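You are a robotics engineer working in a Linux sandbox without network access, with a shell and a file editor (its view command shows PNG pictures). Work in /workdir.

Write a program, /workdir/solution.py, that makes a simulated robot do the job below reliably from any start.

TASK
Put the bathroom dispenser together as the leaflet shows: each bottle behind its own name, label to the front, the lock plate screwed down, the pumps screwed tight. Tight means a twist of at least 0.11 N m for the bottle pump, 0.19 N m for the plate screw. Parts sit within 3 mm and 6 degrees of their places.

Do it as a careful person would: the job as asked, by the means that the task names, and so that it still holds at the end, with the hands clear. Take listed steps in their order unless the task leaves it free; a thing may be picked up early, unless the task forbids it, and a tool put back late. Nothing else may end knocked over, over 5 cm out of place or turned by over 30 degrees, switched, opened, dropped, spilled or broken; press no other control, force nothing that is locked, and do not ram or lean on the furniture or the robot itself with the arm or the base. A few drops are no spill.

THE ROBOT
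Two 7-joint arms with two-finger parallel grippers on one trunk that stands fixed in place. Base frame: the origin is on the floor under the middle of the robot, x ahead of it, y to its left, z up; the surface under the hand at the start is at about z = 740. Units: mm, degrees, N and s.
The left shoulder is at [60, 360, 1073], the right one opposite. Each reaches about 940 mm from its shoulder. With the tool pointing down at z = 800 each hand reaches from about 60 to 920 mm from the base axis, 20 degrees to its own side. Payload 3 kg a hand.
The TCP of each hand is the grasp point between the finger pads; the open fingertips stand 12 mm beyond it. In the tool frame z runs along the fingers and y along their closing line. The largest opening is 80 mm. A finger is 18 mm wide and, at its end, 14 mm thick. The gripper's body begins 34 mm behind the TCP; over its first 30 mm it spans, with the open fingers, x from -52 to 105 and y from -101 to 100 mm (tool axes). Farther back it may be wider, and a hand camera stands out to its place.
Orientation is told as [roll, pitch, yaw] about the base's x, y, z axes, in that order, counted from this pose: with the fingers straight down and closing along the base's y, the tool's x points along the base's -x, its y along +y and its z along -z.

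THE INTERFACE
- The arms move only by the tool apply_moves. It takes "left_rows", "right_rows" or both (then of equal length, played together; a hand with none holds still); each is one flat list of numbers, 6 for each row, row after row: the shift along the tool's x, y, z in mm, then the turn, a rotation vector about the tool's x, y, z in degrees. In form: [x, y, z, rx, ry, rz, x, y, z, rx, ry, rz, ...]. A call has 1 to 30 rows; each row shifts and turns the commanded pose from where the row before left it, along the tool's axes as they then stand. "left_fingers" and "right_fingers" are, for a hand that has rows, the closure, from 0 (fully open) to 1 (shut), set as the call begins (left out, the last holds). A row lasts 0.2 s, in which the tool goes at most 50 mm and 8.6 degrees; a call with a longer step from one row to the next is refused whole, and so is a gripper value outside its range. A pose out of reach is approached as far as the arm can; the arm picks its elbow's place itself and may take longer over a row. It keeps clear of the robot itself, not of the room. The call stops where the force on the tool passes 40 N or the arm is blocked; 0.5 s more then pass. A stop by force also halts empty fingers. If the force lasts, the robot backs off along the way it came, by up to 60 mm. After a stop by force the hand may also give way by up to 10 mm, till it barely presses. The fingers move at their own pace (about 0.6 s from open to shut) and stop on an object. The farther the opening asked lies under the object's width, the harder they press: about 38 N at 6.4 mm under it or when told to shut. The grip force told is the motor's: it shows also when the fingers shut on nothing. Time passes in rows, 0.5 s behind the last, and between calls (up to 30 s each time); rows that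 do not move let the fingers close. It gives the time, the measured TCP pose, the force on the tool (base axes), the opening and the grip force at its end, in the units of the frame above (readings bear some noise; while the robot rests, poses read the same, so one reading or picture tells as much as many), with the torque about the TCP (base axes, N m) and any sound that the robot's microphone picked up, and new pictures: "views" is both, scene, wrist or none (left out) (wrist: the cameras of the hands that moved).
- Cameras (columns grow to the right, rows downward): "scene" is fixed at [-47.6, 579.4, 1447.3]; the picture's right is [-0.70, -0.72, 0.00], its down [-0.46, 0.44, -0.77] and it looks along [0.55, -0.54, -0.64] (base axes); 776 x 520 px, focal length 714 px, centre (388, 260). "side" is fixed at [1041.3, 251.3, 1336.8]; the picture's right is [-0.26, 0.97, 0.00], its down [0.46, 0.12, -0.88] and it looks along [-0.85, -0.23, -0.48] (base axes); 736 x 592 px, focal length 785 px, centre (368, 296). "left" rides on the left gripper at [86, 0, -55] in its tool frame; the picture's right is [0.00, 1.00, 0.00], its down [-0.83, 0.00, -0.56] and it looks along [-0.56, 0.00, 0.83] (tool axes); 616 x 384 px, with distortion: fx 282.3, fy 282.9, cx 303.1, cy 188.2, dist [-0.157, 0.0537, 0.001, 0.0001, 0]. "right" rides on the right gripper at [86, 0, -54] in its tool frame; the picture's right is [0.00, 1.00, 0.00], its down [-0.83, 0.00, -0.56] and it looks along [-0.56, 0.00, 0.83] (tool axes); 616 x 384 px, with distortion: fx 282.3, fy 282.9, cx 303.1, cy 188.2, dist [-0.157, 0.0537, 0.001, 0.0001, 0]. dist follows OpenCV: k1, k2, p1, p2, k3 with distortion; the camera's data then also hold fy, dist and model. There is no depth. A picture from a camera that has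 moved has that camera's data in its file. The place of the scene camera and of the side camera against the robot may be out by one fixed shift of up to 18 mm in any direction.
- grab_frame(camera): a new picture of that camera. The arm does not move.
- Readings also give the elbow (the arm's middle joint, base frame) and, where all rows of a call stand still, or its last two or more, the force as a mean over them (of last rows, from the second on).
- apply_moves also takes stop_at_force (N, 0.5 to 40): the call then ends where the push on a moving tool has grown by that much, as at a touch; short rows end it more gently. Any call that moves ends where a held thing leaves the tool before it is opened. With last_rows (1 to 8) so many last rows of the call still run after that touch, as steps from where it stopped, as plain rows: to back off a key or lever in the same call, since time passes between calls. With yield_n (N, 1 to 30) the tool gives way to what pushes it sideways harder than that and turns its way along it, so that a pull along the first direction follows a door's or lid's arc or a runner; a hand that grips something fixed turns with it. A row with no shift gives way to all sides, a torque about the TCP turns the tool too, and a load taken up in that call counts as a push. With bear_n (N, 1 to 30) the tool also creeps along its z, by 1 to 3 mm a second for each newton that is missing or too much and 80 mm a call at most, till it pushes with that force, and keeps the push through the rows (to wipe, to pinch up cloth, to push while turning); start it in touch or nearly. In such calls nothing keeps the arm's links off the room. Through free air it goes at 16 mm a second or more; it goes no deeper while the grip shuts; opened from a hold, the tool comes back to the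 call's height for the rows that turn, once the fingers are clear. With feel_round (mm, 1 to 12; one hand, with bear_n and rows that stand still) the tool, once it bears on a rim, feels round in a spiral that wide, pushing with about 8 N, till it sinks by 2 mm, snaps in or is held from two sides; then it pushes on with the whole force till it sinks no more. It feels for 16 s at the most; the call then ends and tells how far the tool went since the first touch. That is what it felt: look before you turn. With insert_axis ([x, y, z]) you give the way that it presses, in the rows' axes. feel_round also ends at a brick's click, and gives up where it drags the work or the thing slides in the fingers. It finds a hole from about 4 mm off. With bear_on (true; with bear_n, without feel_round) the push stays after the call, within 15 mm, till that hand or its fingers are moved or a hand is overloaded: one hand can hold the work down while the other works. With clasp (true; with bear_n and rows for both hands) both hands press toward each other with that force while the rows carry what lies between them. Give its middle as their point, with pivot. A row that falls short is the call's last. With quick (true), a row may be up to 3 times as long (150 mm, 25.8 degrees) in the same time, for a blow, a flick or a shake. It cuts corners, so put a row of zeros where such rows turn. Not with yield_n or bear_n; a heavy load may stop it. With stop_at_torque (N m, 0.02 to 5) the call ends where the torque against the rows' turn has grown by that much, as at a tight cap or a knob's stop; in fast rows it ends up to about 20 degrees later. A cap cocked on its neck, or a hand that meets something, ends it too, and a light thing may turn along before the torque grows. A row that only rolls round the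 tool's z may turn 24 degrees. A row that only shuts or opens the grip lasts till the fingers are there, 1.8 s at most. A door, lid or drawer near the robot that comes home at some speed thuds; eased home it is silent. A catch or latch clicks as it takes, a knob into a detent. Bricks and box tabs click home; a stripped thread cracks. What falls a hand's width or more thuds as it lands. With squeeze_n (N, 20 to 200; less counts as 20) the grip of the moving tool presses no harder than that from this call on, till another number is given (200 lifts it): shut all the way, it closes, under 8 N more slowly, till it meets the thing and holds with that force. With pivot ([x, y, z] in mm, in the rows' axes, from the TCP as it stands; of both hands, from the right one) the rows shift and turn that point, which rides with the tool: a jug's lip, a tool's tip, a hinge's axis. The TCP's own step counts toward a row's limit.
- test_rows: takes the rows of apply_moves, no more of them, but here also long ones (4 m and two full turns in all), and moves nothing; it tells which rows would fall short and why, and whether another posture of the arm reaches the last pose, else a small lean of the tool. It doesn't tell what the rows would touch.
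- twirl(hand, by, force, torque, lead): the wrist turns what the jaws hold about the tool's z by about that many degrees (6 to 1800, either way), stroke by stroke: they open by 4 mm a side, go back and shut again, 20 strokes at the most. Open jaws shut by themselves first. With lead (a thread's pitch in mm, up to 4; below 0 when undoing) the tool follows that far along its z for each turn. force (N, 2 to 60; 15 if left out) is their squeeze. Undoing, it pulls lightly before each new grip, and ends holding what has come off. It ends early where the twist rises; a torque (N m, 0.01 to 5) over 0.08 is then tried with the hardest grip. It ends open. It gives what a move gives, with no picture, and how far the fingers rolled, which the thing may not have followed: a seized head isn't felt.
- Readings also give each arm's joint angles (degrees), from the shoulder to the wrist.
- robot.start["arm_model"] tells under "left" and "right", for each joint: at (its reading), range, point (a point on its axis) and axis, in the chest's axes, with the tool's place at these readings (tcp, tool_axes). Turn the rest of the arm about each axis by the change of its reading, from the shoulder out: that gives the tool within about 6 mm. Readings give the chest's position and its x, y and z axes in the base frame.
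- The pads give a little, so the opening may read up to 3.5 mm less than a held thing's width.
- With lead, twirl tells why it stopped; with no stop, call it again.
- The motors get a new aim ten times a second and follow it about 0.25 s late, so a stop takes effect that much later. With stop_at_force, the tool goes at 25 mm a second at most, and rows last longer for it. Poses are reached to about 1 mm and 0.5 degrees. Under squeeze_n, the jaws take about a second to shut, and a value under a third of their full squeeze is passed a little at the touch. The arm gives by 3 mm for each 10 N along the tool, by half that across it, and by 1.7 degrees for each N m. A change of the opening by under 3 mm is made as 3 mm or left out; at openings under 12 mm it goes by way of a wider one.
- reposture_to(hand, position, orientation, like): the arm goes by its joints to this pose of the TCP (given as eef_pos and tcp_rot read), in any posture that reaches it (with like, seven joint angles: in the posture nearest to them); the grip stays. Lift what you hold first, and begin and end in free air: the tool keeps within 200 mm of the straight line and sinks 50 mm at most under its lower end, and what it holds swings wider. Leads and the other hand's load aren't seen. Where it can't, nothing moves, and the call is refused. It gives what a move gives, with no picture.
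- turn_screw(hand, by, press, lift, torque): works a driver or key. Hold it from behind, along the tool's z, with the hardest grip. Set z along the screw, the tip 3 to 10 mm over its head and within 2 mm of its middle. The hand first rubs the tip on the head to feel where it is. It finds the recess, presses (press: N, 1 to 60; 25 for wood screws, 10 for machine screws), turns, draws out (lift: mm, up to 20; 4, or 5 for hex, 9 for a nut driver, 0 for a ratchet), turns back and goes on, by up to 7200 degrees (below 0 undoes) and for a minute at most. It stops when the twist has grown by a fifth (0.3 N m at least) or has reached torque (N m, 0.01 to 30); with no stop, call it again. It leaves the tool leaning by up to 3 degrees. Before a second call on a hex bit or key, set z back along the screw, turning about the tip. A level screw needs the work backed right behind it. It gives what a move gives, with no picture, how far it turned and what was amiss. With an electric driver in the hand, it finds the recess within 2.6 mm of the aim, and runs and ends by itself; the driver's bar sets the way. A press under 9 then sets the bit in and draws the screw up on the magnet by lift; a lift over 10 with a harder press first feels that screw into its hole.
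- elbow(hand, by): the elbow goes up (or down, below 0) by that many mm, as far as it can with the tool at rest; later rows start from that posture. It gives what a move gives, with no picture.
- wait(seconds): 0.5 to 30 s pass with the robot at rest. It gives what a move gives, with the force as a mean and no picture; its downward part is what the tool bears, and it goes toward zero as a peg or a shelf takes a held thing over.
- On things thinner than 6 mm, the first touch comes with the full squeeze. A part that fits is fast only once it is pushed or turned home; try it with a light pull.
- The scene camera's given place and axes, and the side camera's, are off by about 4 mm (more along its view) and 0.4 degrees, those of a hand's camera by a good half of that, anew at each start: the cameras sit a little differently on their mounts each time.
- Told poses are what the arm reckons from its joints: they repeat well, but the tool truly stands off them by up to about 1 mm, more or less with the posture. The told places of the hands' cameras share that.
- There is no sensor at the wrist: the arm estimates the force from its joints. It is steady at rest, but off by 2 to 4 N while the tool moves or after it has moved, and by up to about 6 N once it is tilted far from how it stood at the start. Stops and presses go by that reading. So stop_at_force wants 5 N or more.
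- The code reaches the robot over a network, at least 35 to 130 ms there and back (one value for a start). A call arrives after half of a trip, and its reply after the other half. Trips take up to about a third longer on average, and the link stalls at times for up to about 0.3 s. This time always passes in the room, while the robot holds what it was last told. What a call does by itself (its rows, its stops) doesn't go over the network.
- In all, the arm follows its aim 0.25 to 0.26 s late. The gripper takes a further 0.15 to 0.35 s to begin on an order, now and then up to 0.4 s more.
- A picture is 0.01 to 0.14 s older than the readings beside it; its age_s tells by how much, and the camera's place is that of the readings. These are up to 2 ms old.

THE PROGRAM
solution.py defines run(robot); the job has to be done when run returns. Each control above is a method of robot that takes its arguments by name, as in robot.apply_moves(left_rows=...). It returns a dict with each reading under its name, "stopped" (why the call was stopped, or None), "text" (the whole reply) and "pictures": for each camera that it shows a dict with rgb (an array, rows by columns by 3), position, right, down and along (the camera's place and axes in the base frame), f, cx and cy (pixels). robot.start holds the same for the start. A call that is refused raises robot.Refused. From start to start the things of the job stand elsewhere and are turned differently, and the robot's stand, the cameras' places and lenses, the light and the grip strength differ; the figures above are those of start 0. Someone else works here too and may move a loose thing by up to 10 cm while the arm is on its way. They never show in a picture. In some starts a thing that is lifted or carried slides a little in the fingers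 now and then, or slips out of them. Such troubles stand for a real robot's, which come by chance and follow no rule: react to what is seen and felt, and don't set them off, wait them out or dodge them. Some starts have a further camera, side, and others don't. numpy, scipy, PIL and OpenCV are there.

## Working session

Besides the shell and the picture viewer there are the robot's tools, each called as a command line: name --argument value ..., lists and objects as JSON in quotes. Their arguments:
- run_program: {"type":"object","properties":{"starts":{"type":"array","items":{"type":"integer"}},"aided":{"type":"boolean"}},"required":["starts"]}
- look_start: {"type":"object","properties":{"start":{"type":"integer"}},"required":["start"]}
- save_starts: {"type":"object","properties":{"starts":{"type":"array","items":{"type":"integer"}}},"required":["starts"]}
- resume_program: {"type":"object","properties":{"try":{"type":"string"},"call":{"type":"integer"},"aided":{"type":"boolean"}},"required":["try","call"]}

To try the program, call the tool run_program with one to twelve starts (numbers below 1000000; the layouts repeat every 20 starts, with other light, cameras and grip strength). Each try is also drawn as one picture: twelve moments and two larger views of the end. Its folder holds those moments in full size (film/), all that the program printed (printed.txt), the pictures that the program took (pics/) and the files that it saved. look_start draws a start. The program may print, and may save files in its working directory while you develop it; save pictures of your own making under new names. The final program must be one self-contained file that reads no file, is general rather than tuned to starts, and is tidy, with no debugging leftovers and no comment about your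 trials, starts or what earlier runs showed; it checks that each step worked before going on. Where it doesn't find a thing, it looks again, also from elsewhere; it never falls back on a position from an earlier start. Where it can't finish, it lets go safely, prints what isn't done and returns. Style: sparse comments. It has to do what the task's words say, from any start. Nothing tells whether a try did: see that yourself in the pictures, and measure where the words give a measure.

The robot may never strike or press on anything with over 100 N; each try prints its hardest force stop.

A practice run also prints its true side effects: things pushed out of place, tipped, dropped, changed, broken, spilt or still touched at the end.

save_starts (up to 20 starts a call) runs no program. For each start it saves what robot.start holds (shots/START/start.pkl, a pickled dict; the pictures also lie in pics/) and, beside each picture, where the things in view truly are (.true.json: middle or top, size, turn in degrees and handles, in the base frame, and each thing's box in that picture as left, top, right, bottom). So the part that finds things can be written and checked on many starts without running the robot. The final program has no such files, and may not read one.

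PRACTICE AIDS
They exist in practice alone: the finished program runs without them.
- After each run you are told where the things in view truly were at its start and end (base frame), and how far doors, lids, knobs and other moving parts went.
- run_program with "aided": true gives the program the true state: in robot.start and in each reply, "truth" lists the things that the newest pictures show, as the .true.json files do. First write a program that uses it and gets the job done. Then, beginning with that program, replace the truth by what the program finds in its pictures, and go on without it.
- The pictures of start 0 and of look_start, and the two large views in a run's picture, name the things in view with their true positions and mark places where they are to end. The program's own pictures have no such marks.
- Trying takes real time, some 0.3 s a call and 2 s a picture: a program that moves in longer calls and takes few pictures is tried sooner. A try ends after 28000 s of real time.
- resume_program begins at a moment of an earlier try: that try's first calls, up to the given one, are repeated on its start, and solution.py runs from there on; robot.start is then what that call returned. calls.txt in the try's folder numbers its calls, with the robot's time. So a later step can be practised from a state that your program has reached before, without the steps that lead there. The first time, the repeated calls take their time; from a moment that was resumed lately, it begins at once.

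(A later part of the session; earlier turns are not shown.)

```bash
cd /workdir; cat dev/src/c_shapes.py dev/src/d_vision.py
```

```text
# ---------------------------------------------------------------- shapes

class Solid:
    """A convex piece of a thing. Its tone tells whether it is lighter (1) or darker (-1) than what is round it."""

    def __init__(self, corners, colour=None, tone=0, outlined=True):
        self.corners, self.colour, self.tone, self.outlined = np.array(corners, float), colour, tone, outlined
        planes = np.unique(ConvexHull(self.corners).equations.round(4), axis=0)
        self.normals, self.offsets = planes[:, :3], planes[:, 3]

    def distance(self, points):
        return (points @ self.normals.T + self.offsets).max(-1)

    def crossed(self, origin, points, far=1.0, grow=0.0):
        """Whether the rays from the origin to the points (times `far`) pass through it."""
        height = self.normals @ origin + self.offsets - grow
        slope = (points - origin) @ self.normals.T
        t = -height / np.where(np.abs(slope) < 1e-9, 1e-9, slope)
        enter, leave = np.where(slope < -1e-9, t, -np.inf).max(1), np.where(slope > -1e-9, t, np.inf).min(1)
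        return np.maximum(enter, 0) < np.minimum(leave, far)

    def surface(self, spacing):
        low, high = self.corners.min(0), self.corners.max(0)
        points = lattice(*[np.linspace(a, b, int((b - a) / spacing) + 2) for a, b in zip(low, high)])
        points = points[np.abs(self.distance(points)) < 0.6 * spacing]
        heights = points @ self.normals.T + self.offsets
        points = points - heights.max(1)[:, None] * self.normals[heights.argmax(1)]
        return np.vstack([self.corners, points[self.distance(points) < 0.5]])


def block(xs, ys, zs, *look, **options):
    return Solid(lattice(xs, ys, zs), *look, **options)


def rod(profile, *look, at=(0, 0), **options):
    """A solid of revolution along z from (z, radius) pairs."""
    return Solid(np.vstack([ring((*at, z), r) for z, r in profile]), *look, **options)


# How a thing can rest: its tilt, the height of its origin, the yaws that look different.
Stance = namedtuple("Stance", "tilt height yaws")
# The tool's pose in the thing's frame, the opening on the way there, the width then held.
Grasp = namedtuple("Grasp", "pose opening width cost", defaults=[0.0])
# A grasp across a lying thing: where along its axis, and how high over the board.
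Side = namedtuple("Side", "station height opening width")


class Model:
    """Solids, rims (closed lines with the tone inside them) and spots (colour, weight, points)."""

    def __init__(self, solids, rims=(), spots=(), stances=(), grasps=(), sides=(), squeeze=40, spacing=6.0):
        self.solids, self.rims, self.spots, self.stances = solids, rims, spots, stances
        self.grasps, self.sides, self.squeeze, self.spacing = grasps, sides, squeeze, spacing
        self.corners = np.vstack([solid.corners for solid in solids])

    @cached_property
    def cloud(self):
        return np.vstack([solid.surface(self.spacing) for solid in self.solids])


class Thing:
    """A model at a pose. The pose is kept in the frame of the hand or thing that carries it, if any."""

    def __init__(self, model, pose, name="", found=True, carrier=None):
        self.model, self.local, self.name, self.found, self.carrier = model, pose, name, found, carrier
        self.match = 0.0

    @property
    def pose(self):
        return compose(self.carrier.pose, self.local) if self.carrier else self.local

    @pose.setter
    def pose(self, pose):
        self.local = compose(inverse(self.carrier.pose), pose) if self.carrier else pose

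    def pass_to(self, carrier):
        pose, self.carrier = self.pose, carrier
        self.pose = pose

    @property
    def held(self):
        return isinstance(self.carrier, Arm)

    def rides_on(self, other):
        return isinstance(self.carrier, Thing) and (self.carrier is other or self.carrier.rides_on(other))

    @property
    def p(self):
        return self.pose[0]

    @property
    def R(self):
        return self.pose[1]

    @property
    def yaw(self):
        return heading(self.R[:, 0])

    @property
    def lies(self):
        return abs(self.R[2, 2]) < 0.7

    @property
    def middle(self):
        return carry(self.pose, (self.model.corners.min(0) + self.model.corners.max(0)) / 2)

    @property
    def corners(self):
        return carry(self.pose, self.model.corners)

    @property
    def marks(self):
        """A few points all over it."""
        cloud = self.model.cloud
        return carry(self.pose, cloud[np.linspace(0, len(cloud) - 1, 40).astype(int)])

    def at(self, *local):
        return carry(self.pose, vec(*local))

    def seat(self, *local, yaw=0.0):
        """A place on it, which moves with it."""
        return Thing(None, upright(local, yaw), carrier=self)

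    def contains(self, points, depth):
        local = carry(inverse(self.pose), points)
        return any(solid.distance(local).min() < -depth for solid in self.model.solids)

    def hides(self, origin, points, grow=0.0):
        back = inverse(self.pose)
        origin, points = carry(back, origin), carry(back, points)
        return np.any([solid.crossed(origin, points, grow=grow) for solid in self.model.solids], axis=0)


def rectangle(half_x, half_y, z):
    return vec((1, 1, 0), (-1, 1, 0), (-1, -1, 0), (1, -1, 0)) * (half_x, half_y, 0) + Z * z


def border(half_x, half_y, z, n=(5, 12)):
    return np.vstack([lattice(np.linspace(-half_x, half_x, n[0]), (-half_y, half_y), z),
                      lattice((-half_x, half_x), np.linspace(-half_y, half_y, n[1]), z)])


def from_above(points, yaws, opening, width):
    """Grasps in the order of their points and yaws, the earlier ones preferred."""
    return [Grasp((vec(*p), pointing(yaw)), opening, width, i + 0.3 * (j // 2))
            for i, p in enumerate(points) for j, yaw in enumerate(yaws)]


PALM = Solid(np.vstack([lattice((-19, 19), (-102, 102), (-110, -39)), lattice((-18, 18), (-97, 97), -34),
                        ring((0, 0, -97), 32, 8)]))
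HAND_BODY = [block((-53, -19), (-16, 16), (-81, -45)), block((75, 108), (-13, 13), (-83, -47)),
             Solid(np.vstack([lattice(20, (-8, 8), (-102, -86)), lattice(80, (-8, 8), (-78, -62))])),
             rod([(-300, 62), (-150, 62), (-108, 46)]), block((-25, 25), (-88, 0), (-155, -108))]


@lru_cache(None)
def gripper(opening, whole=True):
    solids, inner = [], opening / 2
    for side in (1, -1):
        solids.append(block((-9.5, 9.5), (side * inner, side * (inner + 14.5)), (-8, 12)))
        solids.append(Solid(np.vstack([lattice((-10, 10), (side * inner, side * (inner + 15)), -4),
                                       lattice((-11, 11), (side * (inner + 6), side * (inner + 29)), -34)])))
    return Model(solids + [PALM] + HAND_BODY * whole, spacing=10.0)


LEVEL = np.eye(3)
TABLE_HEIGHT, BOARD_THICKNESS = 740.0, 10.0
STANDS = ((-70, -205), (-30, -295), (60, -225))
STAND_HEIGHT = 110.0
SCREW_HOLES = ((-100, 85), (-100, 145))
BLOCK_HEIGHT = 16.0
REST_HEIGHT = 12.0
POCKETS = (70.0, 0.0, -70.0)
POCKET_FLOOR, POCKET_RIM = 12.0, 38.0
POSTS = (122.0, -122.0)
POST_HEIGHT = 122.0
PLATE_THICKNESS = 5.0
BOTTLE_HEIGHT = 134.0

FIXTURES = Model(
    [rod([(0, 12), (STAND_HEIGHT, 12)], "grey", at=at) for at in STANDS]
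    + [block((-112, -88), (73, 157), (0, BLOCK_HEIGHT), "wood")]
    + [block((-45, 5), (y - 5, y + 5), (0, REST_HEIGHT), "wood", outlined=False) for y in (-90, 90)], spacing=4.0)

BOARD = Model(
    FIXTURES.solids + [block((-140, 140), (-340, 340), (-BOARD_THICKNESS, 0), "board")],
    spots=[("wood", 1.0, border(132, 332, 0)), ("wood", -1.0, border(152, 352, 0))],
    stances=[Stance(LEVEL, 0, range(-32, 33, 4))])

LEAFLET = Model([Solid(np.vstack([lattice((152, 162), (-300, 300), -10), lattice((280, 290), (-300, 300), 260)]))],
                spacing=14.0)

HOLDER = Model(
    [block((-42, 42), (-136.3, 136.3), (4, 10.5), "dark", -1)]
    + [block((-30, 30), (y - 30, y + 30), (10.5, POCKET_RIM), "dark", -1, outlined=False) for y in POCKETS]
    + [rod([(10.5, 8), (POST_HEIGHT, 8)], "grey", at=(0, y), outlined=False) for y in POSTS],
    rims=[(ring((0, y, POST_HEIGHT), 8.2), 1) for y in POSTS],
    spots=[("dark", 1.0, border(36, 130, 11)), ("dark", -1.0, border(50, 144, 4))],
    stances=[Stance(LEVEL, 0, range(-90, 90, 3))])
POST_TOP = Model([rod([(-2, 8), (0, 8)], outlined=False)], rims=[(ring((0, 0, 0), 8.2), 1), (ring((0, 0, 0), 2.7, 12), -1)])
NAME_TAG = lattice(-30, np.arange(-22, 23, 2), (16, 19, 22, 25))

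PLATE = Model(
    [block((-22, 22), (-134, 134), (0, PLATE_THICKNESS), "light", outlined=False)],
    rims=[(rectangle(22, 134, PLATE_THICKNESS), 1)]
    + [(ring((0, y, PLATE_THICKNESS), 13), -1) for y in POCKETS]
    + [(ring((0, y, PLATE_THICKNESS), 2.75, 12), -1) for y in POSTS],
    spots=[("light", 1.0, border(18, 130, 6)), ("light", -0.6, border(28, 140, 6)),
           ("light", -0.4, np.vstack([ring((0, y, 6), 7, 4) for y in POCKETS]))],
    stances=[Stance(LEVEL, height, range(-90, 90, 3)) for height in (REST_HEIGHT, 0)],
    grasps=from_above([(0, 0, 10), (0, 0, 12.7)], (90, -90), 60, 44))


def bottle_model(colour):
    walls = [lattice((-a, a), (-b, b), (2.5, 107)) for a, b in ((24.8, 23), (23, 24.8))]
    body = np.vstack(walls + [rectangle(23, 23, z) for z in (0, 109)])
    return Model(
        [Solid(body, colour), rod([(109, 12.3), (BOTTLE_HEIGHT, 12.3)], colour)],
        rims=[(ring((0, 0, BOTTLE_HEIGHT), 8.9), -1)],
        spots=[(colour, 0.6, border(20, 20, 102, (3, 3))), (colour, 0.4, border(20, 20, 24, (3, 3))),
               (colour, -0.4, border(32, 32, 102, (4, 4))), (colour, -0.4, border(32, 32, 24, (4, 4)))],
        stances=[Stance(LEVEL, 0, range(0, 90, 6)), Stance(spin(Y * 90), 25, range(0, 360, 6))],
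        grasps=from_above([(0, 0, 104)], (90, -90, 0, 180), 66, 50), sides=[Side(z, 25, 66, 50) for z in (55, 40, 25)])


BOTTLES = {name: bottle_model(colour)
           for name, colour in (("shampoo", "orange"), ("shower gel", "green"), ("lotion", "light"))}
MOUTH = Model([rod([(-2, 12.3), (0, 12.3)], outlined=False)], rims=[(ring((0, 0, 0), 8.9), -1)])
SIDES = (0, 90, 180, 270)
LABEL = lattice(-25, np.arange(-17, 18), np.arange(43, 86)).reshape(35, 43, 3)

# A pump's origin is where its collar is gripped, and its nozzle points along -x.
PUMP_STANDING, PUMP_LOOSE, PUMP_TIGHT = 3.0, 9.5, 3.0
PUMP_TUBE = 108.0
PUMP_PITCH, PUMP_TURNS = 3.0, 2
NOZZLE = lattice((-19, -22, -25, -28), 0, 24.5)
PUMP = Model(
    [rod([(17, 10.5), (29, 10.5)], "dark", -1), rod([(3, 5), (17, 5)], "grey", outlined=False),
     rod([(-16, 16.5), (3, 16.5)], "dark", -1), rod([(-36, 7.25), (-16, 7.25)], "light", 1),
     rod([(-PUMP_TUBE, 2.75), (-36, 2.75)], "light", 1), block((-29.5, 0), (-3.5, 3.5), (21, 28), "dark", -1)],
    spots=[("dark", 0.4, lattice((-12, 0, 12), 0, (-12, -2))), ("dark", 0.3, lattice((-6, 6), 0, (20, 26))),
           ("dark", 0.2, NOZZLE), ("grey", 0.6, lattice(0, 0, np.arange(-104, -20, 8))),
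           ("grey", -0.4, lattice((-9, 9), 0, np.arange(-104, -40, 16))), ("dark", -0.5, lattice((-24, 24), 0, (-12, -2)))],
    stances=[Stance(spin(Y * 90) @ spin(Z * roll), 16.5, range(0, 360, 3)) for roll in (115, -115)],
    grasps=from_above([(0, 0, 0)], (0, 180, 20, 200, -20, 160), 50, 33),
    sides=[Side(-32, 15, 28, 14.5), Side(-55, 14, 20, 5.5), Side(-75, 14, 20, 5.5)], squeeze=30, spacing=4.0)

# A screw's origin is the top of its head.
SCREW_LENGTH, SCREW_HEAD, SCREW_LOOSE = 16.0, 4.0, 9.0
SCREW = Model(
    [rod([(-SCREW_HEAD, 4.5), (-1, 4.5), (0, 3.7)], "grey"), rod([(-SCREW_LENGTH, 2.5), (-SCREW_HEAD, 2.5)], "grey")],
    spots=[("grey", 0.5, lattice(0, (-3, 0, 3), -2)), ("grey", 0.5, lattice(0, 0, (-6, -10, -14))),
           ("grey", -0.5, lattice(0, (-6, 6), (-10, -14))),
           ("grey", -0.5, vec((0, 0, 4), (0, 8, -2), (0, -8, -2), (0, 0, -20)))],
    stances=[Stance(spin(Y * 78), 5.2, range(0, 360, 12))],
    grasps=from_above([(0, 0, 8.7)], [yaw + half for yaw in range(0, 180, 30) for half in (0, 180)], 20, 9),
    sides=[Side(3.5, 12.6, 20, 9)], squeeze=30, spacing=2.0)

# The driver's origin is the end of its handle, which is a little flatter along x.
DRIVER_TIP = vec(0, 0, 204)
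DRIVER = Model(
    [Solid(rod(profile).corners * (0.94, 1, 1), *look) for profile, *look in (
        ([(0, 9), (4, 14.3), (11, 16.5), (17.5, 16.7)], "yellow"), ([(17.5, 16.7), (48, 16.5), (78, 13)], "dark", -1),
        ([(78, 13), (96, 13.5), (102, 10.5), (105.5, 7.5)], "yellow"))]
    + [rod([(105.5, 2.7), (190, 2.7)], "grey"), rod([(190, 2.7), (199, 2.7), (DRIVER_TIP[2], 1)], "dark", -1)],
    spots=[("yellow", 0.4, lattice(0, (-8, 0, 8), (6, 13))), ("yellow", 0.4, lattice(0, (-6, 0, 6), (86, 98))),
           ("dark", 0.4, lattice(0, (-8, 8), (32, 50, 68))), ("grey", 0.3, lattice(0, 0, np.arange(115, 200, 12))),
           ("dark", -0.3, lattice(0, (-24, 24), (32, 50, 68)))],
    stances=[Stance(spin(Y * 92.8), 16.8, range(0, 360, 3))],
    grasps=[Grasp((Z * 26, spin(Z * roll)), 56, 30) for roll in (90, 270)],
    sides=[Side(92, 15.5, 50, 27)], squeeze=60, spacing=4.0)


# ---------------------------------------------------------------- vision

# log(green / red) and log(blue / green), counted from the board's wood
HUES = {"wood": (0, 0), "shadow": (-0.08, -0.15), "plain": (0.21, 0.37), "table": (0.41, 0.28),
        "green": (0.66, 0.15), "orange": (-0.17, -0.42), "yellow": (0.15, -0.24)}
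PAD_THICKNESS = 9.4
GOOD_MATCH, SURE_MATCH = 0.45, 0.75
PRINTED = 0.09
# How far a thing may be off its expected pose: three shifts, three turns.
FLAT = vec(20, 20, 0, 0, 0, 20)
LYING = vec(20, 20, 1, 10, 2, 20)
IN_HAND = vec(3, 0.2, 3, 0.2, 4, 0.3)
IN_OTHER_HAND = vec(4, 3, 4, 0.5, 4, 0.5)


def ramp(value, low, high):
    return np.clip((value - low) / (high - low), 0, 1)


def sample(image, pixels):
    shape = pixels.shape[:-1]
    flat = np.float32(pixels).reshape(-1, 2)
    pad = np.vstack([flat, np.zeros((256 - len(flat) % 256, 2), np.float32)]).reshape(-1, 256, 2)
    values = cv2.remap(image, pad, None, cv2.INTER_LINEAR, borderMode=cv2.BORDER_REPLICATE)
    return values.reshape(-1, *image.shape[2:])[:len(flat)].reshape(shape + image.shape[2:])


def camera_pose(picture):
    axes = np.column_stack([picture[k] for k in ("right", "down", "along")])
    return vec(*picture["position"]), Rotation.from_matrix(axes).as_matrix()


class Lens:
    """One hand's camera, with what is learned about it: the error of its mount, and how it sees the wood."""

    def __init__(self, picture, tool):
        self.mount = compose(inverse(tool), camera_pose(picture))
        self.focal, self.centre = vec(picture["f"], picture.get("fy", picture["f"])), vec(picture["cx"], picture["cy"])
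        self.distortion = picture.get("dist", [0] * 5)
        self.size = vec(*picture["rgb"].shape[1::-1])
        self.error = np.zeros(6)
        self.wood = None

    def project(self, local):
        depth = np.maximum(local[..., 2], 0.4 * np.linalg.norm(local, axis=-1))
        x, y = local[..., 0] / depth, local[..., 1] / depth
        k1, k2, p1, p2, k3 = self.distortion
        r2 = x * x + y * y
        gain = 1 + r2 * (k1 + r2 * (k2 + r2 * k3))
        x, y = x * gain + 2 * p1 * x * y + p2 * (r2 + 2 * x * x), y * gain + p1 * (r2 + 2 * y * y) + 2 * p2 * x * y
        return np.stack([x, y], -1) * self.focal + self.centre


class Sight:
    """What a hand's camera takes in with the tool at a pose. `moving` maps things in the way to their poses."""

    def __init__(self, lens, tool, opening, moving):
        self.lens, self.opening = lens, opening
        self.hand = Thing(gripper(round(opening), False), tool)
        self.moving = {thing: Thing(thing.model, pose) for thing, pose in moving.items()}

    @property
    def eye(self):
        return compose(compose(self.hand.pose, self.lens.mount), (self.lens.error[:3], spin(self.lens.error[3:])))

    def project(self, points):
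        origin, axes = self.eye
        return self.lens.project((points - origin) @ axes)

    def framed(self, pixels, margin=3):
        return np.all((pixels > margin) & (pixels < self.lens.size - margin), axis=-1)

    def blinds(self, others, subject=None):
        moving = [copy for thing, copy in self.moving.items() if thing is not subject]
        return [self.hand, *moving, *(thing for thing in others if thing is not subject)]

    def sees(self, points, others=(), subject=None, grow=1.0):
        seen, origin = self.framed(self.project(points)), self.eye[0]
        for thing in self.blinds(others, subject):
            if seen.any():
                seen[seen] = ~thing.hides(origin, points[seen], grow)
        return seen


class View(Sight):
    """A picture, with a map for each colour."""

    def __init__(self, picture, lens, tool, opening, moving):
        super().__init__(lens, (tool[0], camera_pose(picture)[1] @ lens.mount[1].T), opening, moving)
        smooth = cv2.GaussianBlur(np.float32(picture["rgb"]), (0, 0), 0.8) + 3
        red, green, blue = smooth.transpose(2, 0, 1)
        warm = (green > 0.6 * red) & (green < 0.88 * red) & (blue > 0.45 * green) & (blue < 0.78 * green) & (red > 50)
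        if lens.wood is None or warm.mean() > 0.2:
            lens.wood = np.median(smooth[warm], axis=0) if warm.any() else vec(150, 115, 74)
        self.rgb = np.float32(smooth / lens.wood[1])
        logs = np.log(smooth / lens.wood)
        self.shade = np.float32(logs[..., 1])
        a, b = logs[..., 1] - logs[..., 0], logs[..., 2] - logs[..., 1]
        cost = np.stack([2 * (a - u) ** 2 + (b - v) ** 2 for u, v in HUES.values()]) / 0.04
        odds = np.exp(cost.min(0) - cost)
        black = ramp(-self.shade, 1.1, 1.5)
        maps = {name: share * (1 - black) for name, share in zip(HUES, odds / odds.sum(0))}
        maps["wood"] += maps.pop("shadow")
        maps["dark"] = np.maximum(maps["plain"] * ramp(-self.shade, 0.0, 0.5), black)
        maps["light"] = maps["plain"] * ramp(self.shade, -0.3, 0.15)
        maps["grey"] = maps["plain"] + black
        self.maps = {name: np.float32(share) for name, share in maps.items()}

    def open_area(self, others):
        area = np.ones(self.shade.shape, np.uint8)
        for thing in self.blinds(others):
            for solid in thing.model.solids:
                corners = carry(thing.pose, solid.corners)
                pixels = self.project(np.vstack([corners, (corners + corners[::-1]) / 2]))
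                if solid is not PALM and self.framed(pixels, -150).any():
                    cv2.fillConvexPoly(area, cv2.convexHull(np.int32(pixels)), 0)
        return np.float32(cv2.erode(area, np.ones((3, 3), np.uint8)))


def share_of(colour, points, views, others=(), subject=None):
    """The colour's share at those of the points that the views show."""
    shares = [sample(view.maps[colour], view.project(points))[view.sees(points, others, subject)] for view in views]
    return np.concatenate(shares)


def nozzle_yaw(pose, views, others=()):
    """The turn of a standing pump at which every view shows its nozzle; the least turn where they can't tell."""
    def darkness(yaw):
        points = carry(compose(pose, upright((0, 0, 0), yaw)), NOZZLE)
        shares = [share_of("dark", points, [view], others) for view in views]
        return min((share.mean() for share in shares if len(share)), default=0) - 0.2 * ramp(abs(yaw), 0, 30)

    return max(range(-180, 180, 6), key=darkness)


def lettering(view, points):
    """How much dark print a grid of points shows."""
    patch = sample(view.shade, view.project(points))
    return float(np.percentile(cv2.morphologyEx(patch, cv2.MORPH_BLACKHAT, np.ones((9, 9))), 92))


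def search(model, stance, views, centre, half, others=(), best=3):
    """Slides the model's spots over the level plane through `centre`. Returns the likeliest poses."""
    spots = [(colour, weight / len(points), point)
             for colour, weight, points in model.spots for point in points @ stance.tilt.T]
    radius = max(norm(point[:2]) for _, _, point in spots)
    cell = float(np.clip(radius / 50, 1.5, 5))
    pad = int(radius / cell) + 2
    nx, ny = (int(h / cell) for h in half)
    grid = lattice(np.arange(-nx - pad, nx + pad + 1), np.arange(-ny - pad, ny + pad + 1), 0) * cell
    grid = grid.reshape(2 * (nx + pad) + 1, -1, 3) + centre + Z * stance.height
    areas = [view.open_area(others) for view in views]

    @lru_cache(None)
    def layer(colour, z):
        total, count = 0.03, 0.1
        for view, area in zip(views, areas):
            pixels = view.project(grid + Z * z)
            seen = sample(area, pixels) * view.framed(pixels)
            total, count = total + seen * sample(view.maps[colour], pixels), count + seen
        return np.float32(total / count)

    top = np.full((2 * nx + 1, 2 * ny + 1), -9, np.float32)
    top_yaw = np.zeros_like(top)
    for yaw in stance.yaws:
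        score, R = np.zeros_like(top), spin(Z * yaw)
        for colour, weight, point in spots:
            i, j = pad + np.rint((R @ point)[:2] / cell).astype(int)
            score += weight * layer(colour, 3 * round(point[2] / 3))[i:i + 2 * nx + 1, j:j + 2 * ny + 1]
        top_yaw[score > top] = yaw
        top = np.maximum(top, score)
    poses = []
    for _ in range(best):
        i, j = np.unravel_index(top.argmax(), top.shape)
        poses.append((grid[i + pad, j + pad], spin(Z * top_yaw[i, j]) @ stance.tilt))
        cv2.circle(top, (int(j), int(i)), 4, -9, -1)
    return poses


def outline(thing, view, others=()):
    """Visible points of a thing's edges in its own frame, their outward directions in the picture, their tones."""
    pose = thing.pose
    to_camera = compose(inverse(view.eye), pose)
    eye = inverse(to_camera)[0]
    loops = [(rim, tone, None) for rim, tone in thing.model.rims]
    for solid in thing.model.solids:
        local = carry(to_camera, solid.corners)
        if solid.outlined and local[:, 2].min() > 5:
            hull = cv2.convexHull(np.float32(1000 * local[:, :2] / local[:, 2:]), returnPoints=False)[:, 0]
            loops.append((solid.corners[hull], solid.tone, solid))
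    found = [(np.zeros((0, 3)), np.zeros((0, 2)), np.zeros(0))]
    for loop, tone, owner in loops:
        loop = np.vstack([loop, loop[:1]])
        pixels = view.lens.project(carry(to_camera, loop))
        run = np.concatenate([[0], np.cumsum(np.linalg.norm(np.diff(pixels, axis=0), axis=1))])
        n = int(np.clip(run[-1] / 3, 16, 150))
        marks = (np.arange(n) + 0.5) / n * run[-1]
        points, before, after = (np.column_stack([np.interp((marks + d) % run[-1], run, loop[:, k]) for k in range(3)])
                                 for d in (0, -1, 1))
        along = unit(view.lens.project(carry(to_camera, after)) - view.lens.project(carry(to_camera, before)) + 1e-9)
        turning = np.sign(np.sum(pixels[:-1, 0] * pixels[1:, 1] - pixels[1:, 0] * pixels[:-1, 1]))
        keep = np.ones(n, bool)
        for solid in thing.model.solids:
            if solid is not owner:
                alike = owner is not None and solid.colour == owner.colour
                keep &= ~solid.crossed(eye, points, far=9 if alike else 1, grow=0.6 if alike else -0.3)
        found.append((points[keep], turning * along[keep, ::-1] * (1, -1), np.full(keep.sum(), tone)))
    points, outward, tones = (np.concatenate(column) for column in zip(*found))
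    seen = view.sees(carry(pose, points), others, thing)
    return points[seen], outward[seen], tones[seen]


def seams(view):
    """The outline of the lines where the black pads meet the fingers."""
    y = view.opening / 2 + PAD_THICKNESS
    points = np.vstack([lattice(np.linspace(-7, 6, 16), (-y, y), -5), lattice(9, (-y, y), np.linspace(-3, 8, 16))])
    ahead = points + np.repeat([X, -Z], 32, axis=0)
    along = unit(view.project(carry(view.hand.pose, ahead)) - view.project(carry(view.hand.pose, points)))
    across = along[:, ::-1] * (1, -1)
    return points, across * np.sign(across[:, :1] * points[:, 1:2]), -np.ones(len(points))


def nearest_edges(view, pixels, outward, tones, reach):
    """For each outline point: how far off the likeliest edge lies, and how strong it is."""
    steps = np.arange(-reach - 1, reach + 1.01, 0.5)
    profile = sample(view.rgb, pixels[:, None] + steps[:, None] * outward[:, None])
    drop = profile[:, :-2] - profile[:, 2:]
    strength = np.select([tones[:, None] > 0, tones[:, None] < 0],
                         [1.3 * drop[..., 2], -0.8 * (drop[..., 0] + drop[..., 1])], np.linalg.norm(drop, axis=-1))
    left, middle, right = strength[:, :-2], strength[:, 1:-1], strength[:, 2:]
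    peaks = np.where((middle >= left) & (middle >= right), np.maximum(middle, 0), 0)
    k = (np.sqrt(peaks) * np.exp(-0.5 * (steps[2:-2] / reach) ** 2)).argmax(1)
    rows = np.arange(len(k))
    left, middle, right = left[rows, k], middle[rows, k], right[rows, k]
    between = np.clip((right - left) / (2 * (2 * middle - left - right) + 1e-6), -0.5, 0.5)
    return steps[2:-2][k] + 0.5 * between, peaks[rows, k]


def fit(thing, views, others=(), play=FLAT, frame=LEVEL, reaches=(6, 4, 3, 2, 2), lens=None):
    """Moves a thing till its edges lie on those in the views. Returns how well they match, from 0 to 1.

    `play` is how far it may shift and turn along the frame's axes. With `lens`, that one's mount is corrected too.
    """
    p, R = thing.pose
    spread = np.concatenate([play, [2, 2, 4, 0.3, 0.3, 0.3] if lens else []])
    free = np.flatnonzero(spread)
    x = np.concatenate([np.zeros(6), lens.error if lens else []])

    def misses(x):
        thing.pose = p + frame @ x[:3], spin(frame @ x[3:6]) @ R
        if lens:
            lens.error = x[6:].copy()
        return np.concatenate([((view.project(carry(owner.pose, points)) - edges) * outward).sum(1)
                               for owner, view, points, outward, edges in pairs])

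    for reach in reaches:
        seen = [(thing, view, *outline(thing, view, others)) for view in views]
        count = sum(len(entry[2]) for entry in seen)
        if lens:
            seen += [(view.hand, view, *seams(view)) for view in views]
        pairs, weights = [], []
        for owner, view, points, outward, tones in seen:
            world = carry(owner.pose, points)
            near = 170 / np.linalg.norm(world - view.eye[0], axis=1, keepdims=True)
            pixels, zoom = view.project(world), np.clip(near, 1, 3 if owner is thing else 1)
            offset, strength = nearest_edges(view, pixels, outward * zoom, tones, reach)
            pairs.append((owner, view, points, outward / zoom, pixels + offset[:, None] * outward * zoom))
            weights.append(ramp(strength, 0.02, 0.10))
        weights, miss = np.concatenate(weights), misses(x)
        J = np.column_stack([(misses(x + 0.01 * np.eye(len(x))[k]) - miss) / 0.01 for k in free])
        step, stiffness = np.zeros(len(free)), spread[free] ** -2.0
        for _ in range(6):
            w = weights / (1 + ((miss + J @ step) / (0.3 * reach)) ** 2)
            step = -np.linalg.solve(J.T * w @ J + np.diag(stiffness), J.T * w @ miss + stiffness * x[free])
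        x[free] += step
        good = weights * (np.abs(misses(x)) < 1.2)
    colours = [share for colour, weight, points in thing.model.spots if weight > 0
               for share in share_of(colour, carry(thing.pose, points), views, others, thing)]
    thing.match = good[:count].sum() / max(count, 10) * ramp((sum(colours) + 0.3) / (len(colours) + 1), 0.08, 0.3)
    return thing.match


def centre_of(model, guess, view, name):
    """Where the round top of a post or a neck is."""
    top = Thing(model, upright(guess), name)
    if fit(top, [view], (), vec(4, 4, 0, 0, 0, 0)) < GOOD_MATCH:
        raise Trouble(f"the {name} does not show where it should")
    return top.p
```

```bash
cd /workdir; cat dev/src/e_hands.py dev/src/f_finder.py
```

```text
# ---------------------------------------------------------------- hands in the scene

ACROSS = 270.0


class Scene:
    """The things on the board, as last seen."""

    def __init__(self):
        self.floor = TABLE_HEIGHT + BOARD_THICKNESS
        self.board = Thing(BOARD, upright((470, 0, self.floor)), "board", False)
        self.things = []
        self.fixtures = self.add(FIXTURES, "stands", self.board)
        self.leaflet = self.add(LEAFLET, "leaflet", self.board)

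    def add(self, model, name, carrier=None):
        self.things.append(Thing(model, upright((0, 0, 0)), name, False, carrier))
        return self.things[-1]

    def resting(self, *but):
        return [thing for thing in self.things if thing.found and not thing.held and thing not in but]

    @property
    def ceiling(self):
        tops = [thing.corners[:, 2].max() for thing in self.resting(self.leaflet)]
        return max([self.floor + POCKET_FLOOR + BOTTLE_HEIGHT, *tops]) + 22

    def obstacles(self, *but):
        return Obstacles(self.resting(*but), self.floor)

    def grasps(self, thing):
        if not thing.lies:
            return thing.model.grasps
        back, yaw = inverse(thing.pose), heading(thing.R[:, 2])
        return [Grasp(compose(back, (at_height(thing.at(0, 0, side.station), self.floor + side.height), pointing(yaw + half))),
                      side.opening, side.width, i) for i, side in enumerate(thing.model.sides) for half in (0, 180)]

    def refit(self, thing, views):
        """Fits a thing in the ways that it can have moved where it is."""
        if thing.held:
            play = IN_HAND if views[0].lens is thing.carrier.lens else IN_OTHER_HAND
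            return fit(thing, views, self.resting(), play, thing.carrier.pose[1])
        if thing.lies:
            return fit(thing, views, self.resting(), LYING, spin(Z * heading(thing.R[:, 2])))
        return fit(thing, views, self.resting())

    def shows(self, thing, views):
        """Whether the views show a thing about where it should be. If so, its pose is refined."""
        before = thing.pose
        if self.refit(thing, views) < GOOD_MATCH:
            thing.pose = before
        return thing.match >= GOOD_MATCH


class Obstacles:
    FAR = 30.0

    def __init__(self, things, floor):
        self.cloud = np.vstack([np.zeros((0, 3))] + [carry(thing.pose, thing.model.cloud) for thing in things])
        self.floor = floor

    def clearance(self, model, pose):
        """The gap round a model at a pose."""
        local = carry(inverse(pose), self.cloud)
        gap = min(self.FAR, carry(pose, model.corners)[:, 2].min() - self.floor)
        for solid in model.solids:
            near = np.all((local > solid.corners.min(0) - gap) & (local < solid.corners.max(0) + gap), axis=1)
            gap = solid.distance(local[near]).min(initial=gap)
            if gap < 0:
                break
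        return gap


class Hand(Arm):
    """An arm with its camera and its load, which keeps clear of the scene."""

    def __init__(self, link, name, scene):
        super().__init__(link, name)
        self.scene, self.other = scene, None
        self.lens = Lens(link.now["pictures"][name], self.pose)
        self.load, self.grasp = None, None

    @property
    def body(self):
        return Thing(gripper(round(self.width)), self.pose)

    def parts(self, tool):
        """The hand and its load with the tool at a pose."""
        load = [Thing(self.load.model, compose(tool, self.load.local))] if self.load else []
        return [Thing(gripper(round(self.width)), tool), *load]

    def above(self, pose, extra=0.0):
        """The pose, raised till hand and load are over everything on the board."""
        lowest = min(part.corners[:, 2].min() for part in self.parts(pose))
        return raised(pose, max(0, self.scene.ceiling + extra - lowest))

    def reach(self, pose, opening=None):
        """Up, across and down to a pose. The way across rises where it nears the leaflet."""
        leaflet = Obstacles([self.scene.leaflet] * self.scene.leaflet.found, self.scene.floor)
        for extra in range(0, 161, 20):
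            start, goal = self.above(self.aim, extra), self.above(pose, extra)
            way = self.path(start, goal, self.read("joint angles")[6], 40, 20)[0]
            parts = [part for tool in way for part in self.parts(tool)]
            if all(part.corners[:, 2].min() > self.scene.ceiling - 8 and leaflet.clearance(part.model, part.pose) > 8
                   for part in parts):
                break
        goals = [start] * (norm(start[0] - self.aim[0]) > 2) + [goal] + [pose] * (norm(goal[0] - pose[0]) > 0.1)
        if opening is not None and abs(opening - self.width) > 3:
            self.go(*goals[:1])
            self.go(*goals[1:] or goals, opening=opening)
        else:
            self.go(*goals)
        self.feel_load()

    def park(self):
        """Makes room for the other hand. A load stays over the board."""
        if self.load:
            spot = self.scene.board.at(-30, self.side * 250, 0)
            pose = self.above((spot, self.aim[1]))
        else:
            pose = vec(400, self.side * 540, 1090), pointing(0)
        if norm(pose[0] - self.aim[0]) > 15:
            self.reach(pose, None if self.load else 80)

    def ease(self, poses, grasps, obstacles):
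        """What it costs to come down to each pose, open for its grasp; infinite where that can't be done."""
        tops = [(at_height(p, max(p[2] + 30, self.scene.ceiling + 110)), R) for p, R in poses]
        rooms = self.room(poses + tops).reshape(2, -1).min(0)
        costs = []
        for (p, R), grasp, room in zip(poses, grasps, rooms):
            gap = Obstacles.FAR if room > 3 and self.side * p[1] > -ACROSS else 0
            for height in (4, 15, 35, 70):
                if gap > 2:
                    gap = min(gap, obstacles.clearance(gripper(grasp.opening), (p + Z * height, R)))
            far = ramp(-self.side * p[1], 0, ACROSS)
            costs.append(far + 1.5 * ramp(-room, -18, -3) + 3 * ramp(-gap, -8, -2) if gap > 2 else np.inf)
        return np.array(costs)

    # looking

    def in_the_way(self, tool):
        moving = {self.other.body: self.other.pose}
        if self.other.load:
            moving[self.other.load] = self.other.load.pose
        if self.load:
            moving[self.load] = compose(tool, self.load.local)
        return moving

    def view(self):
        self.play([STILL], views="wrist")
        return View(self.link.now["pictures"][self.name], self.lens, self.pose, self.width, self.in_the_way(self.pose))

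    def viewpoint(self, at, distance, yaw, pitch=0.0, aside=0.0):
        R = pointing(yaw, pitch)
        ray = R @ spin(Y * -25) @ spin(X * aside) @ Z
        p = at - ray * distance - R @ self.lens.mount[0]
        return p + ray * (self.above((p, R))[0][2] - p[2]) / ray[2], R

    def look_at(self, points, subject=None, unlike=(), facing=None, distances=(200, 290)):
        """A view of the points, from the nearest place that shows most of them from a new side."""
        centre, others = points.mean(0), self.scene.resting()
        leans = [(0, 0), (0, 30), (0, -30)] if self.load else [(0, 0), (18, 0), (-14, 0)]
        poses = [self.viewpoint(centre, distance, yaw, *lean)
                 for distance in distances for yaw in range(0, 360, 30) for lean in leans]
        leaflet = Obstacles([self.scene.leaflet] * self.scene.leaflet.found, self.scene.floor)
        here, wrist = self.aim[0], self.read("joint angles")[6]
        options = []
        for pose, room in zip(poses, self.room(poses)):
            if room > 8 and self.side * pose[0][1] > -ACROSS:
                sight = Sight(self.lens, pose, self.width, self.in_the_way(pose))
                side = unit(sight.eye[0] - centre)
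                cost = norm(pose[0] - here) / 3000 + abs(self.wrist_angle(*pose) - wrist) / 2000
                cost += norm(sight.eye[0] - centre) / 1000 + ramp(-room, -28, -8) / 4
                cost += max([ramp(side @ unit(view.eye[0] - centre), 0.7, 1) / 2 for view in unlike], default=0)
                cost += 0 if facing is None else ramp(-side @ facing, -0.55, -0.2)
                options.append((cost, sight))
        best, chosen = np.inf, None
        for cost, sight in sorted(options, key=lambda option: option[0]):
            if cost < best and all(leaflet.clearance(part.model, part.pose) > 20 for part in self.parts(sight.hand.pose)):
                cost += 1 - sight.sees(points, others, subject).mean()
                if cost < best:
                    best, chosen = cost, sight.hand.pose
        if chosen is None:
            raise Trouble(f"the {self.name} hand can't look there")
        self.reach(chosen)
        return self.view()

    def check(self, thing, view=None):
        """Refines a thing's pose from where the hand is, if it shows from there."""
        view = view or self.view()
        in_view = view.sees(thing.marks, self.scene.resting(), thing).mean() > 0.3
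        if in_view and not self.scene.shows(thing, [view]):
            raise Trouble(f"the {thing.name} is not where it was")

    # handling

    def feel_load(self):
        if self.load and self.width < 0.5 * self.grasp.width:
            thing = self.load
            self.leave(None)
            thing.found = False
            raise Trouble(f"the {thing.name} slipped out of the fingers")

    def close_on(self, thing, grasp):
        wanted = compose(thing.pose, grasp.pose)[0]
        off = self.pose[1].T @ (wanted - self.pose[0])
        width = self.grip(0, thing.model.squeeze)
        if not grasp.width - 4.5 < width < grasp.width + 2:
            self.grip(grasp.opening)
            raise Trouble(f"the {thing.name} was not gripped well")
        p, R = inverse(grasp.pose)
        thing.carrier, thing.local = self, (p + off * (1, 0, 1), R)
        self.load, self.grasp = thing, grasp

    def pick(self, thing, grasp):
        def grip():
            return compose(thing.pose, grasp.pose)

        drop = thing.corners[:, 2].max() + 24 - grip()[0][2]
        self.reach(self.above(grip()), grasp.opening)
        self.check(thing)
        self.go(raised(grip(), drop))
        self.check(thing)
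        self.settle(raised(grip(), drop))
        if self.sink(grip()) and self.pose[0][2] > grip()[0][2] + 1.5:
            raise Trouble(f"the fingers met something on their way to the {thing.name}")
        self.close_on(thing, grasp)
        self.shift(Z * 20, step=8.0)
        self.go(self.above(self.aim), step=30.0)
        self.feel_load()

    def holding_at(self, pose):
        """The tool's pose that puts the load at this pose."""
        return compose(pose, inverse(self.load.local))

    def easiest(self, seats):
        """The seat that the load is most easily put on."""
        poses = [self.holding_at(seat.pose) for seat in seats]
        costs = self.ease(poses, [self.grasp] * len(poses), self.scene.obstacles())
        if not np.isfinite(costs.min()):
            raise Trouble(f"the {self.name} hand can't put the {self.load.name} in its place")
        return seats[np.argmin(costs + [norm(rotvec_of(R.T @ self.aim[1])) / 1000 for _, R in poses])]

    def hover(self, seat, height):
        """Brings the load over a seat, looking at the load and at what it is to go on."""
        self.reach(self.above(self.holding_at(seat.pose)))
        for _ in range(2):
            view = self.view()
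            self.check(self.load, view)
            if seat.carrier in self.scene.things:
                self.check(seat.carrier, view)
            self.settle(raised(self.holding_at(seat.pose), height), self.load.local[0])

    def lower(self, pose, force=8.0):
        """Lowers the load till it rests. Returns how far it stays above the pose."""
        tool = self.holding_at(pose)
        if not self.sink(raised(tool, 4), force):
            self.sink(raised(tool, -3), force, 1.5)
        self.feel_load()
        return self.load.p[2] - pose[0][2]

    def lower_in(self, pose, slack=2.0):
        """Lowers the load into its place, feeling round for the opening where it stands on a rim."""
        gap, before = self.lower(pose), np.inf
        while slack < gap < before - 2:
            self.play([STILL] * 2, bear_n=6, feel_round=3, insert_axis=(self.aim[1].T @ -Z).tolist())
            before, gap = gap, self.lower((at_height(self.load.p, pose[0][2]), self.load.R))
        if gap > slack:
            raise Trouble(f"the {self.load.name} stays {gap:.0f} mm above its place")

    def leave(self, onto):
        self.load.pass_to(onto)
        self.load = None

    def withdraw(self, opening):
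        self.grip(opening)
        self.shift(Z * 20, step=8.0)
        self.go(self.above(self.aim))

    def put_in(self, seat, height, slack=2.0):
        self.other.park()
        self.hover(seat, height)
        self.lower_in(seat.pose, slack)
        self.leave(seat.carrier)
        self.withdraw(self.grasp.opening)


# ---------------------------------------------------------------- finding things

class Finder:
    """Knows the parts of the job, and finds them with the hands' cameras."""

    def __init__(self, link):
        self.scene = scene = Scene()
        self.hands = self.right, self.left = Hand(link, "right", scene), Hand(link, "left", scene)
        self.left.other, self.right.other = self.right, self.left
        self.board = scene.board
        self.holder, self.plate = scene.add(HOLDER, "holder"), scene.add(PLATE, "lock plate")
        self.driver = scene.add(DRIVER, "screwdriver")
        self.bottles = [scene.add(model, f"{name} bottle") for name, model in BOTTLES.items()]
        self.screws = [scene.add(SCREW, "screw") for _ in POSTS]
        self.pumps = [scene.add(PUMP, "pump") for _ in POCKETS]
        self.pocket, self.labelled = {}, set()

    def survey(self):
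        for hand in self.hands:
            hand.park()
        self.find_board()
        for hand, zones in ((self.right, [(-220, self.pumps)]),
                            (self.left, [(230, self.bottles), (70, [self.driver, *self.screws])])):
            self.calibrate(hand)
            views = []
            for y, things in zones:
                centre = self.board.at(0, y, 0)
                views += self.scan(hand, centre)
                for thing in things:
                    thing.pose = upright(centre)
                    self.spot(thing, views, centre, (160, 190))
            for bottle in self.bottles:
                if bottle.found and not bottle.lies and self.scene.refit(bottle, views) > GOOD_MATCH:
                    self.judge_label(bottle, views)
        self.read_tags()

    def overview(self, hand, at):
        hand.other.park()
        hand.reach(hand.viewpoint(at, 470, 0, 22))
        return hand.view()

    def find_board(self):
        for hand, y in ((self.right, -80), (self.left, 120), (self.right, -250), (self.left, -40)):
            centre = vec(480, y, self.scene.floor)
            views = [self.overview(hand, centre)]
            if self.spot(self.board, views, centre, (220, 260)):
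                self.scene.fixtures.found = self.scene.leaflet.found = True
                if all(self.spot(thing, views, self.board.p, (150, 340)) for thing in (self.holder, self.plate)):
                    return
        raise Trouble("the board with the holder and the plate was not found")

    def calibrate(self, hand):
        """Corrects the camera's mount from views of the plate from opposite sides."""
        for _ in range(3):
            views = [self.overview(hand, self.plate.p)]
            if self.scene.refit(self.plate, views) < GOOD_MATCH / 2:
                self.spot(self.plate, views, self.board.p, (150, 340))
            for yaw in (0, -170 * hand.side):
                hand.reach(hand.viewpoint(self.plate.at(20, 0, 10), 240, yaw))
                views.append(hand.view())
            height = self.plate.p[2]
            if fit(self.plate, views, self.scene.resting(), FLAT + vec(0, 0, 5, 0, 0, 0), LEVEL,
                   (8, 6, 4, 3, 2, 2, 2), hand.lens) > GOOD_MATCH:
                rise = (self.plate.p[2] - height) * (1 if hand is self.right else 0.5)
                self.plate.pose = at_height(self.plate.p, height), self.plate.R
                self.scene.floor += rise
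                for thing in (self.board, *self.scene.things):
                    if not thing.carrier:
                        thing.pose = thing.p + Z * rise, thing.R
                for thing in (self.board, self.holder):
                    self.scene.refit(thing, views)
                return
            hand.lens.error = np.zeros(6)
        raise Trouble(f"the {hand.name} camera did not show the plate clearly")

    def read_tags(self):
        """Gives each bottle the pocket whose name tag has its colour."""
        tags = {y: carry(self.holder.pose, NAME_TAG + (-0.5, y, 0)) for y in POCKETS}
        hand = self.looker(self.holder.p)
        views = [hand.look_at(np.vstack(list(tags.values())), self.holder, facing=-self.holder.R[:, 0])]
        share = {(bottle, y): share_of(bottle.model.solids[0].colour, tags[y], views).mean()
                 for bottle in self.bottles for y in POCKETS}
        order = max(itertools.permutations(POCKETS), key=lambda ys: sum(share[pair] for pair in zip(self.bottles, ys)))
        self.pocket = dict(zip(self.bottles, order))

    def looker(self, point):
        """The hand that is to look at a point. The other one makes room."""
        hand = min(self.hands, key=lambda h: norm(point - h.shoulder) + 250 * bool(h.load) + 0.2 * norm(point - h.aim[0]))
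        hand.other.park()
        return hand

    def scan(self, hand, centre):
        area = centre + lattice(np.linspace(-120, 120, 5), np.linspace(-100, 100, 5), 15)
        views = []
        for _ in range(3):
            views.append(hand.look_at(area, unlike=views, distances=(280, 330)))
        return views

    def seats(self, thing):
        """The places made for a thing."""
        if thing in self.pumps:
            seats = [self.board.seat(*at, STAND_HEIGHT + PUMP_STANDING) for at in STANDS]
            return seats + [bottle.seat(0, 0, BOTTLE_HEIGHT + PUMP_LOOSE) for bottle in self.bottles
                            if bottle.carrier is self.holder]
        if thing in self.screws:
            seats = [self.board.seat(*at, BLOCK_HEIGHT + SCREW_HEAD) for at in SCREW_HOLES]
            return seats + [self.plate.seat(0, y, PLATE_THICKNESS + SCREW_LOOSE) for y in POSTS if self.plate.carrier is self.holder]
        if thing in self.bottles:
            return [self.holder.seat(0, y, POCKET_FLOOR) for y in POCKETS]
        return [self.holder.seat(0, 0, POST_HEIGHT)] if thing is self.plate else []

    def spot(self, thing, views, centre, half=(160, 140)):
        """Searches the views for a thing: in its seats, and anywhere on the board. Returns whether it shows."""
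        best = GOOD_MATCH, thing.carrier, thing.local
        thing.found = False
        self.labelled.discard(thing)
        others = [other for other in self.scene.resting() if not other.rides_on(thing)]
        seated = [(seat.carrier, seat.pose) for seat in self.seats(thing) if np.all(np.abs(seat.p - centre)[:2] < half)]
        if thing in self.pumps:
            seated = [(carrier, compose(pose, upright((0, 0, 0), nozzle_yaw(pose, views, others)))) for carrier, pose in seated]
        ranked = zip(*[search(thing.model, stance, views, at_height(centre, self.scene.floor), half, others)
                       for stance in thing.model.stances])
        for guesses in [seated, *([(None, pose) for pose in poses] for poses in ranked)]:
            for thing.carrier, pose in guesses:
                thing.pose = pose
                match = self.scene.refit(thing, views)
                taken = any(other.model is thing.model and norm(other.p - thing.p) < 9 for other in others)
                buried = not thing.carrier and any(other.contains(thing.marks, 3) for other in others)
                if match > best[0] and not taken and not buried:
                    best, thing.found = (match, thing.carrier, thing.local), True
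            if best[0] > SURE_MATCH:
                break
        thing.match, thing.carrier, thing.local = best
        return thing.found

    def confirm(self, thing, hand=None):
        """Looks at a thing where it should be. Returns whether it is there."""
        hand = hand or self.looker(thing.p)
        return self.scene.shows(thing, [hand.look_at(thing.marks, thing)])

    def find(self, thing):
        if thing.found and self.confirm(thing):
            return
        thing.found = False
        zones = sorted((self.board.at(0, y, 0) for y in (-220, 0, 220)), key=lambda zone: norm(zone - thing.p))
        for centre in [at_height(thing.middle, self.scene.floor), *zones]:
            if self.spot(thing, self.scan(self.looker(centre), centre), centre) and self.confirm(thing):
                return
        thing.found = False
        raise Trouble(f"the {thing.name} was not found")

    def faces(self, bottle, views):
        """For each side of a bottle that the views show, how much print it bears."""
        found = {}
        for yaw, view in itertools.product(SIDES, views):
            pose = compose(bottle.pose, upright((0, 0, 0), yaw))
            points = carry(pose, LABEL)
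            few = points[::4, ::4].reshape(-1, 3)
            facing = unit(few.mean(0) - view.eye[0]) @ pose[1][:, 0]
            if facing > 0.3 and view.sees(few, self.scene.resting(), bottle).mean() > 0.9:
                found[yaw] = max(found.get(yaw, 0), lettering(view, points))
        return found

    def judge_label(self, bottle, views):
        """Turns a bottle's frame so that the label is on its -x side, if the views tell. Returns the unseen sides."""
        faces = self.faces(bottle, views)
        unseen = [yaw for yaw in SIDES if yaw not in faces]
        printed = max(faces.values(), default=0) > PRINTED
        if printed or len(unseen) <= 1:
            yaw = max(faces, key=faces.get) if printed or not unseen else unseen[0]
            bottle.pose = compose(bottle.pose, upright((0, 0, 0), yaw))
            self.labelled.add(bottle)
        return unseen

    def look_at_side(self, bottle, yaw):
        pose = compose(bottle.pose, upright((0, 0, 0), yaw))
        points = carry(pose, LABEL[::6, ::6].reshape(-1, 3))
        return self.looker(bottle.p).look_at(points, bottle, facing=-pose[1][:, 0])

    def read_label(self, bottle):
        views, unseen = [], SIDES
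        for yaw in sorted(SIDES, key=lambda yaw: abs(wrap(bottle.yaw + yaw - 180))):
            if bottle not in self.labelled and yaw in unseen:
                views.append(self.look_at_side(bottle, yaw))
                unseen = self.judge_label(bottle, views)
        if bottle not in self.labelled:
            bottle.pose = compose(bottle.pose, upright((0, 0, 0), unseen[0]))
            self.labelled.add(bottle)
```

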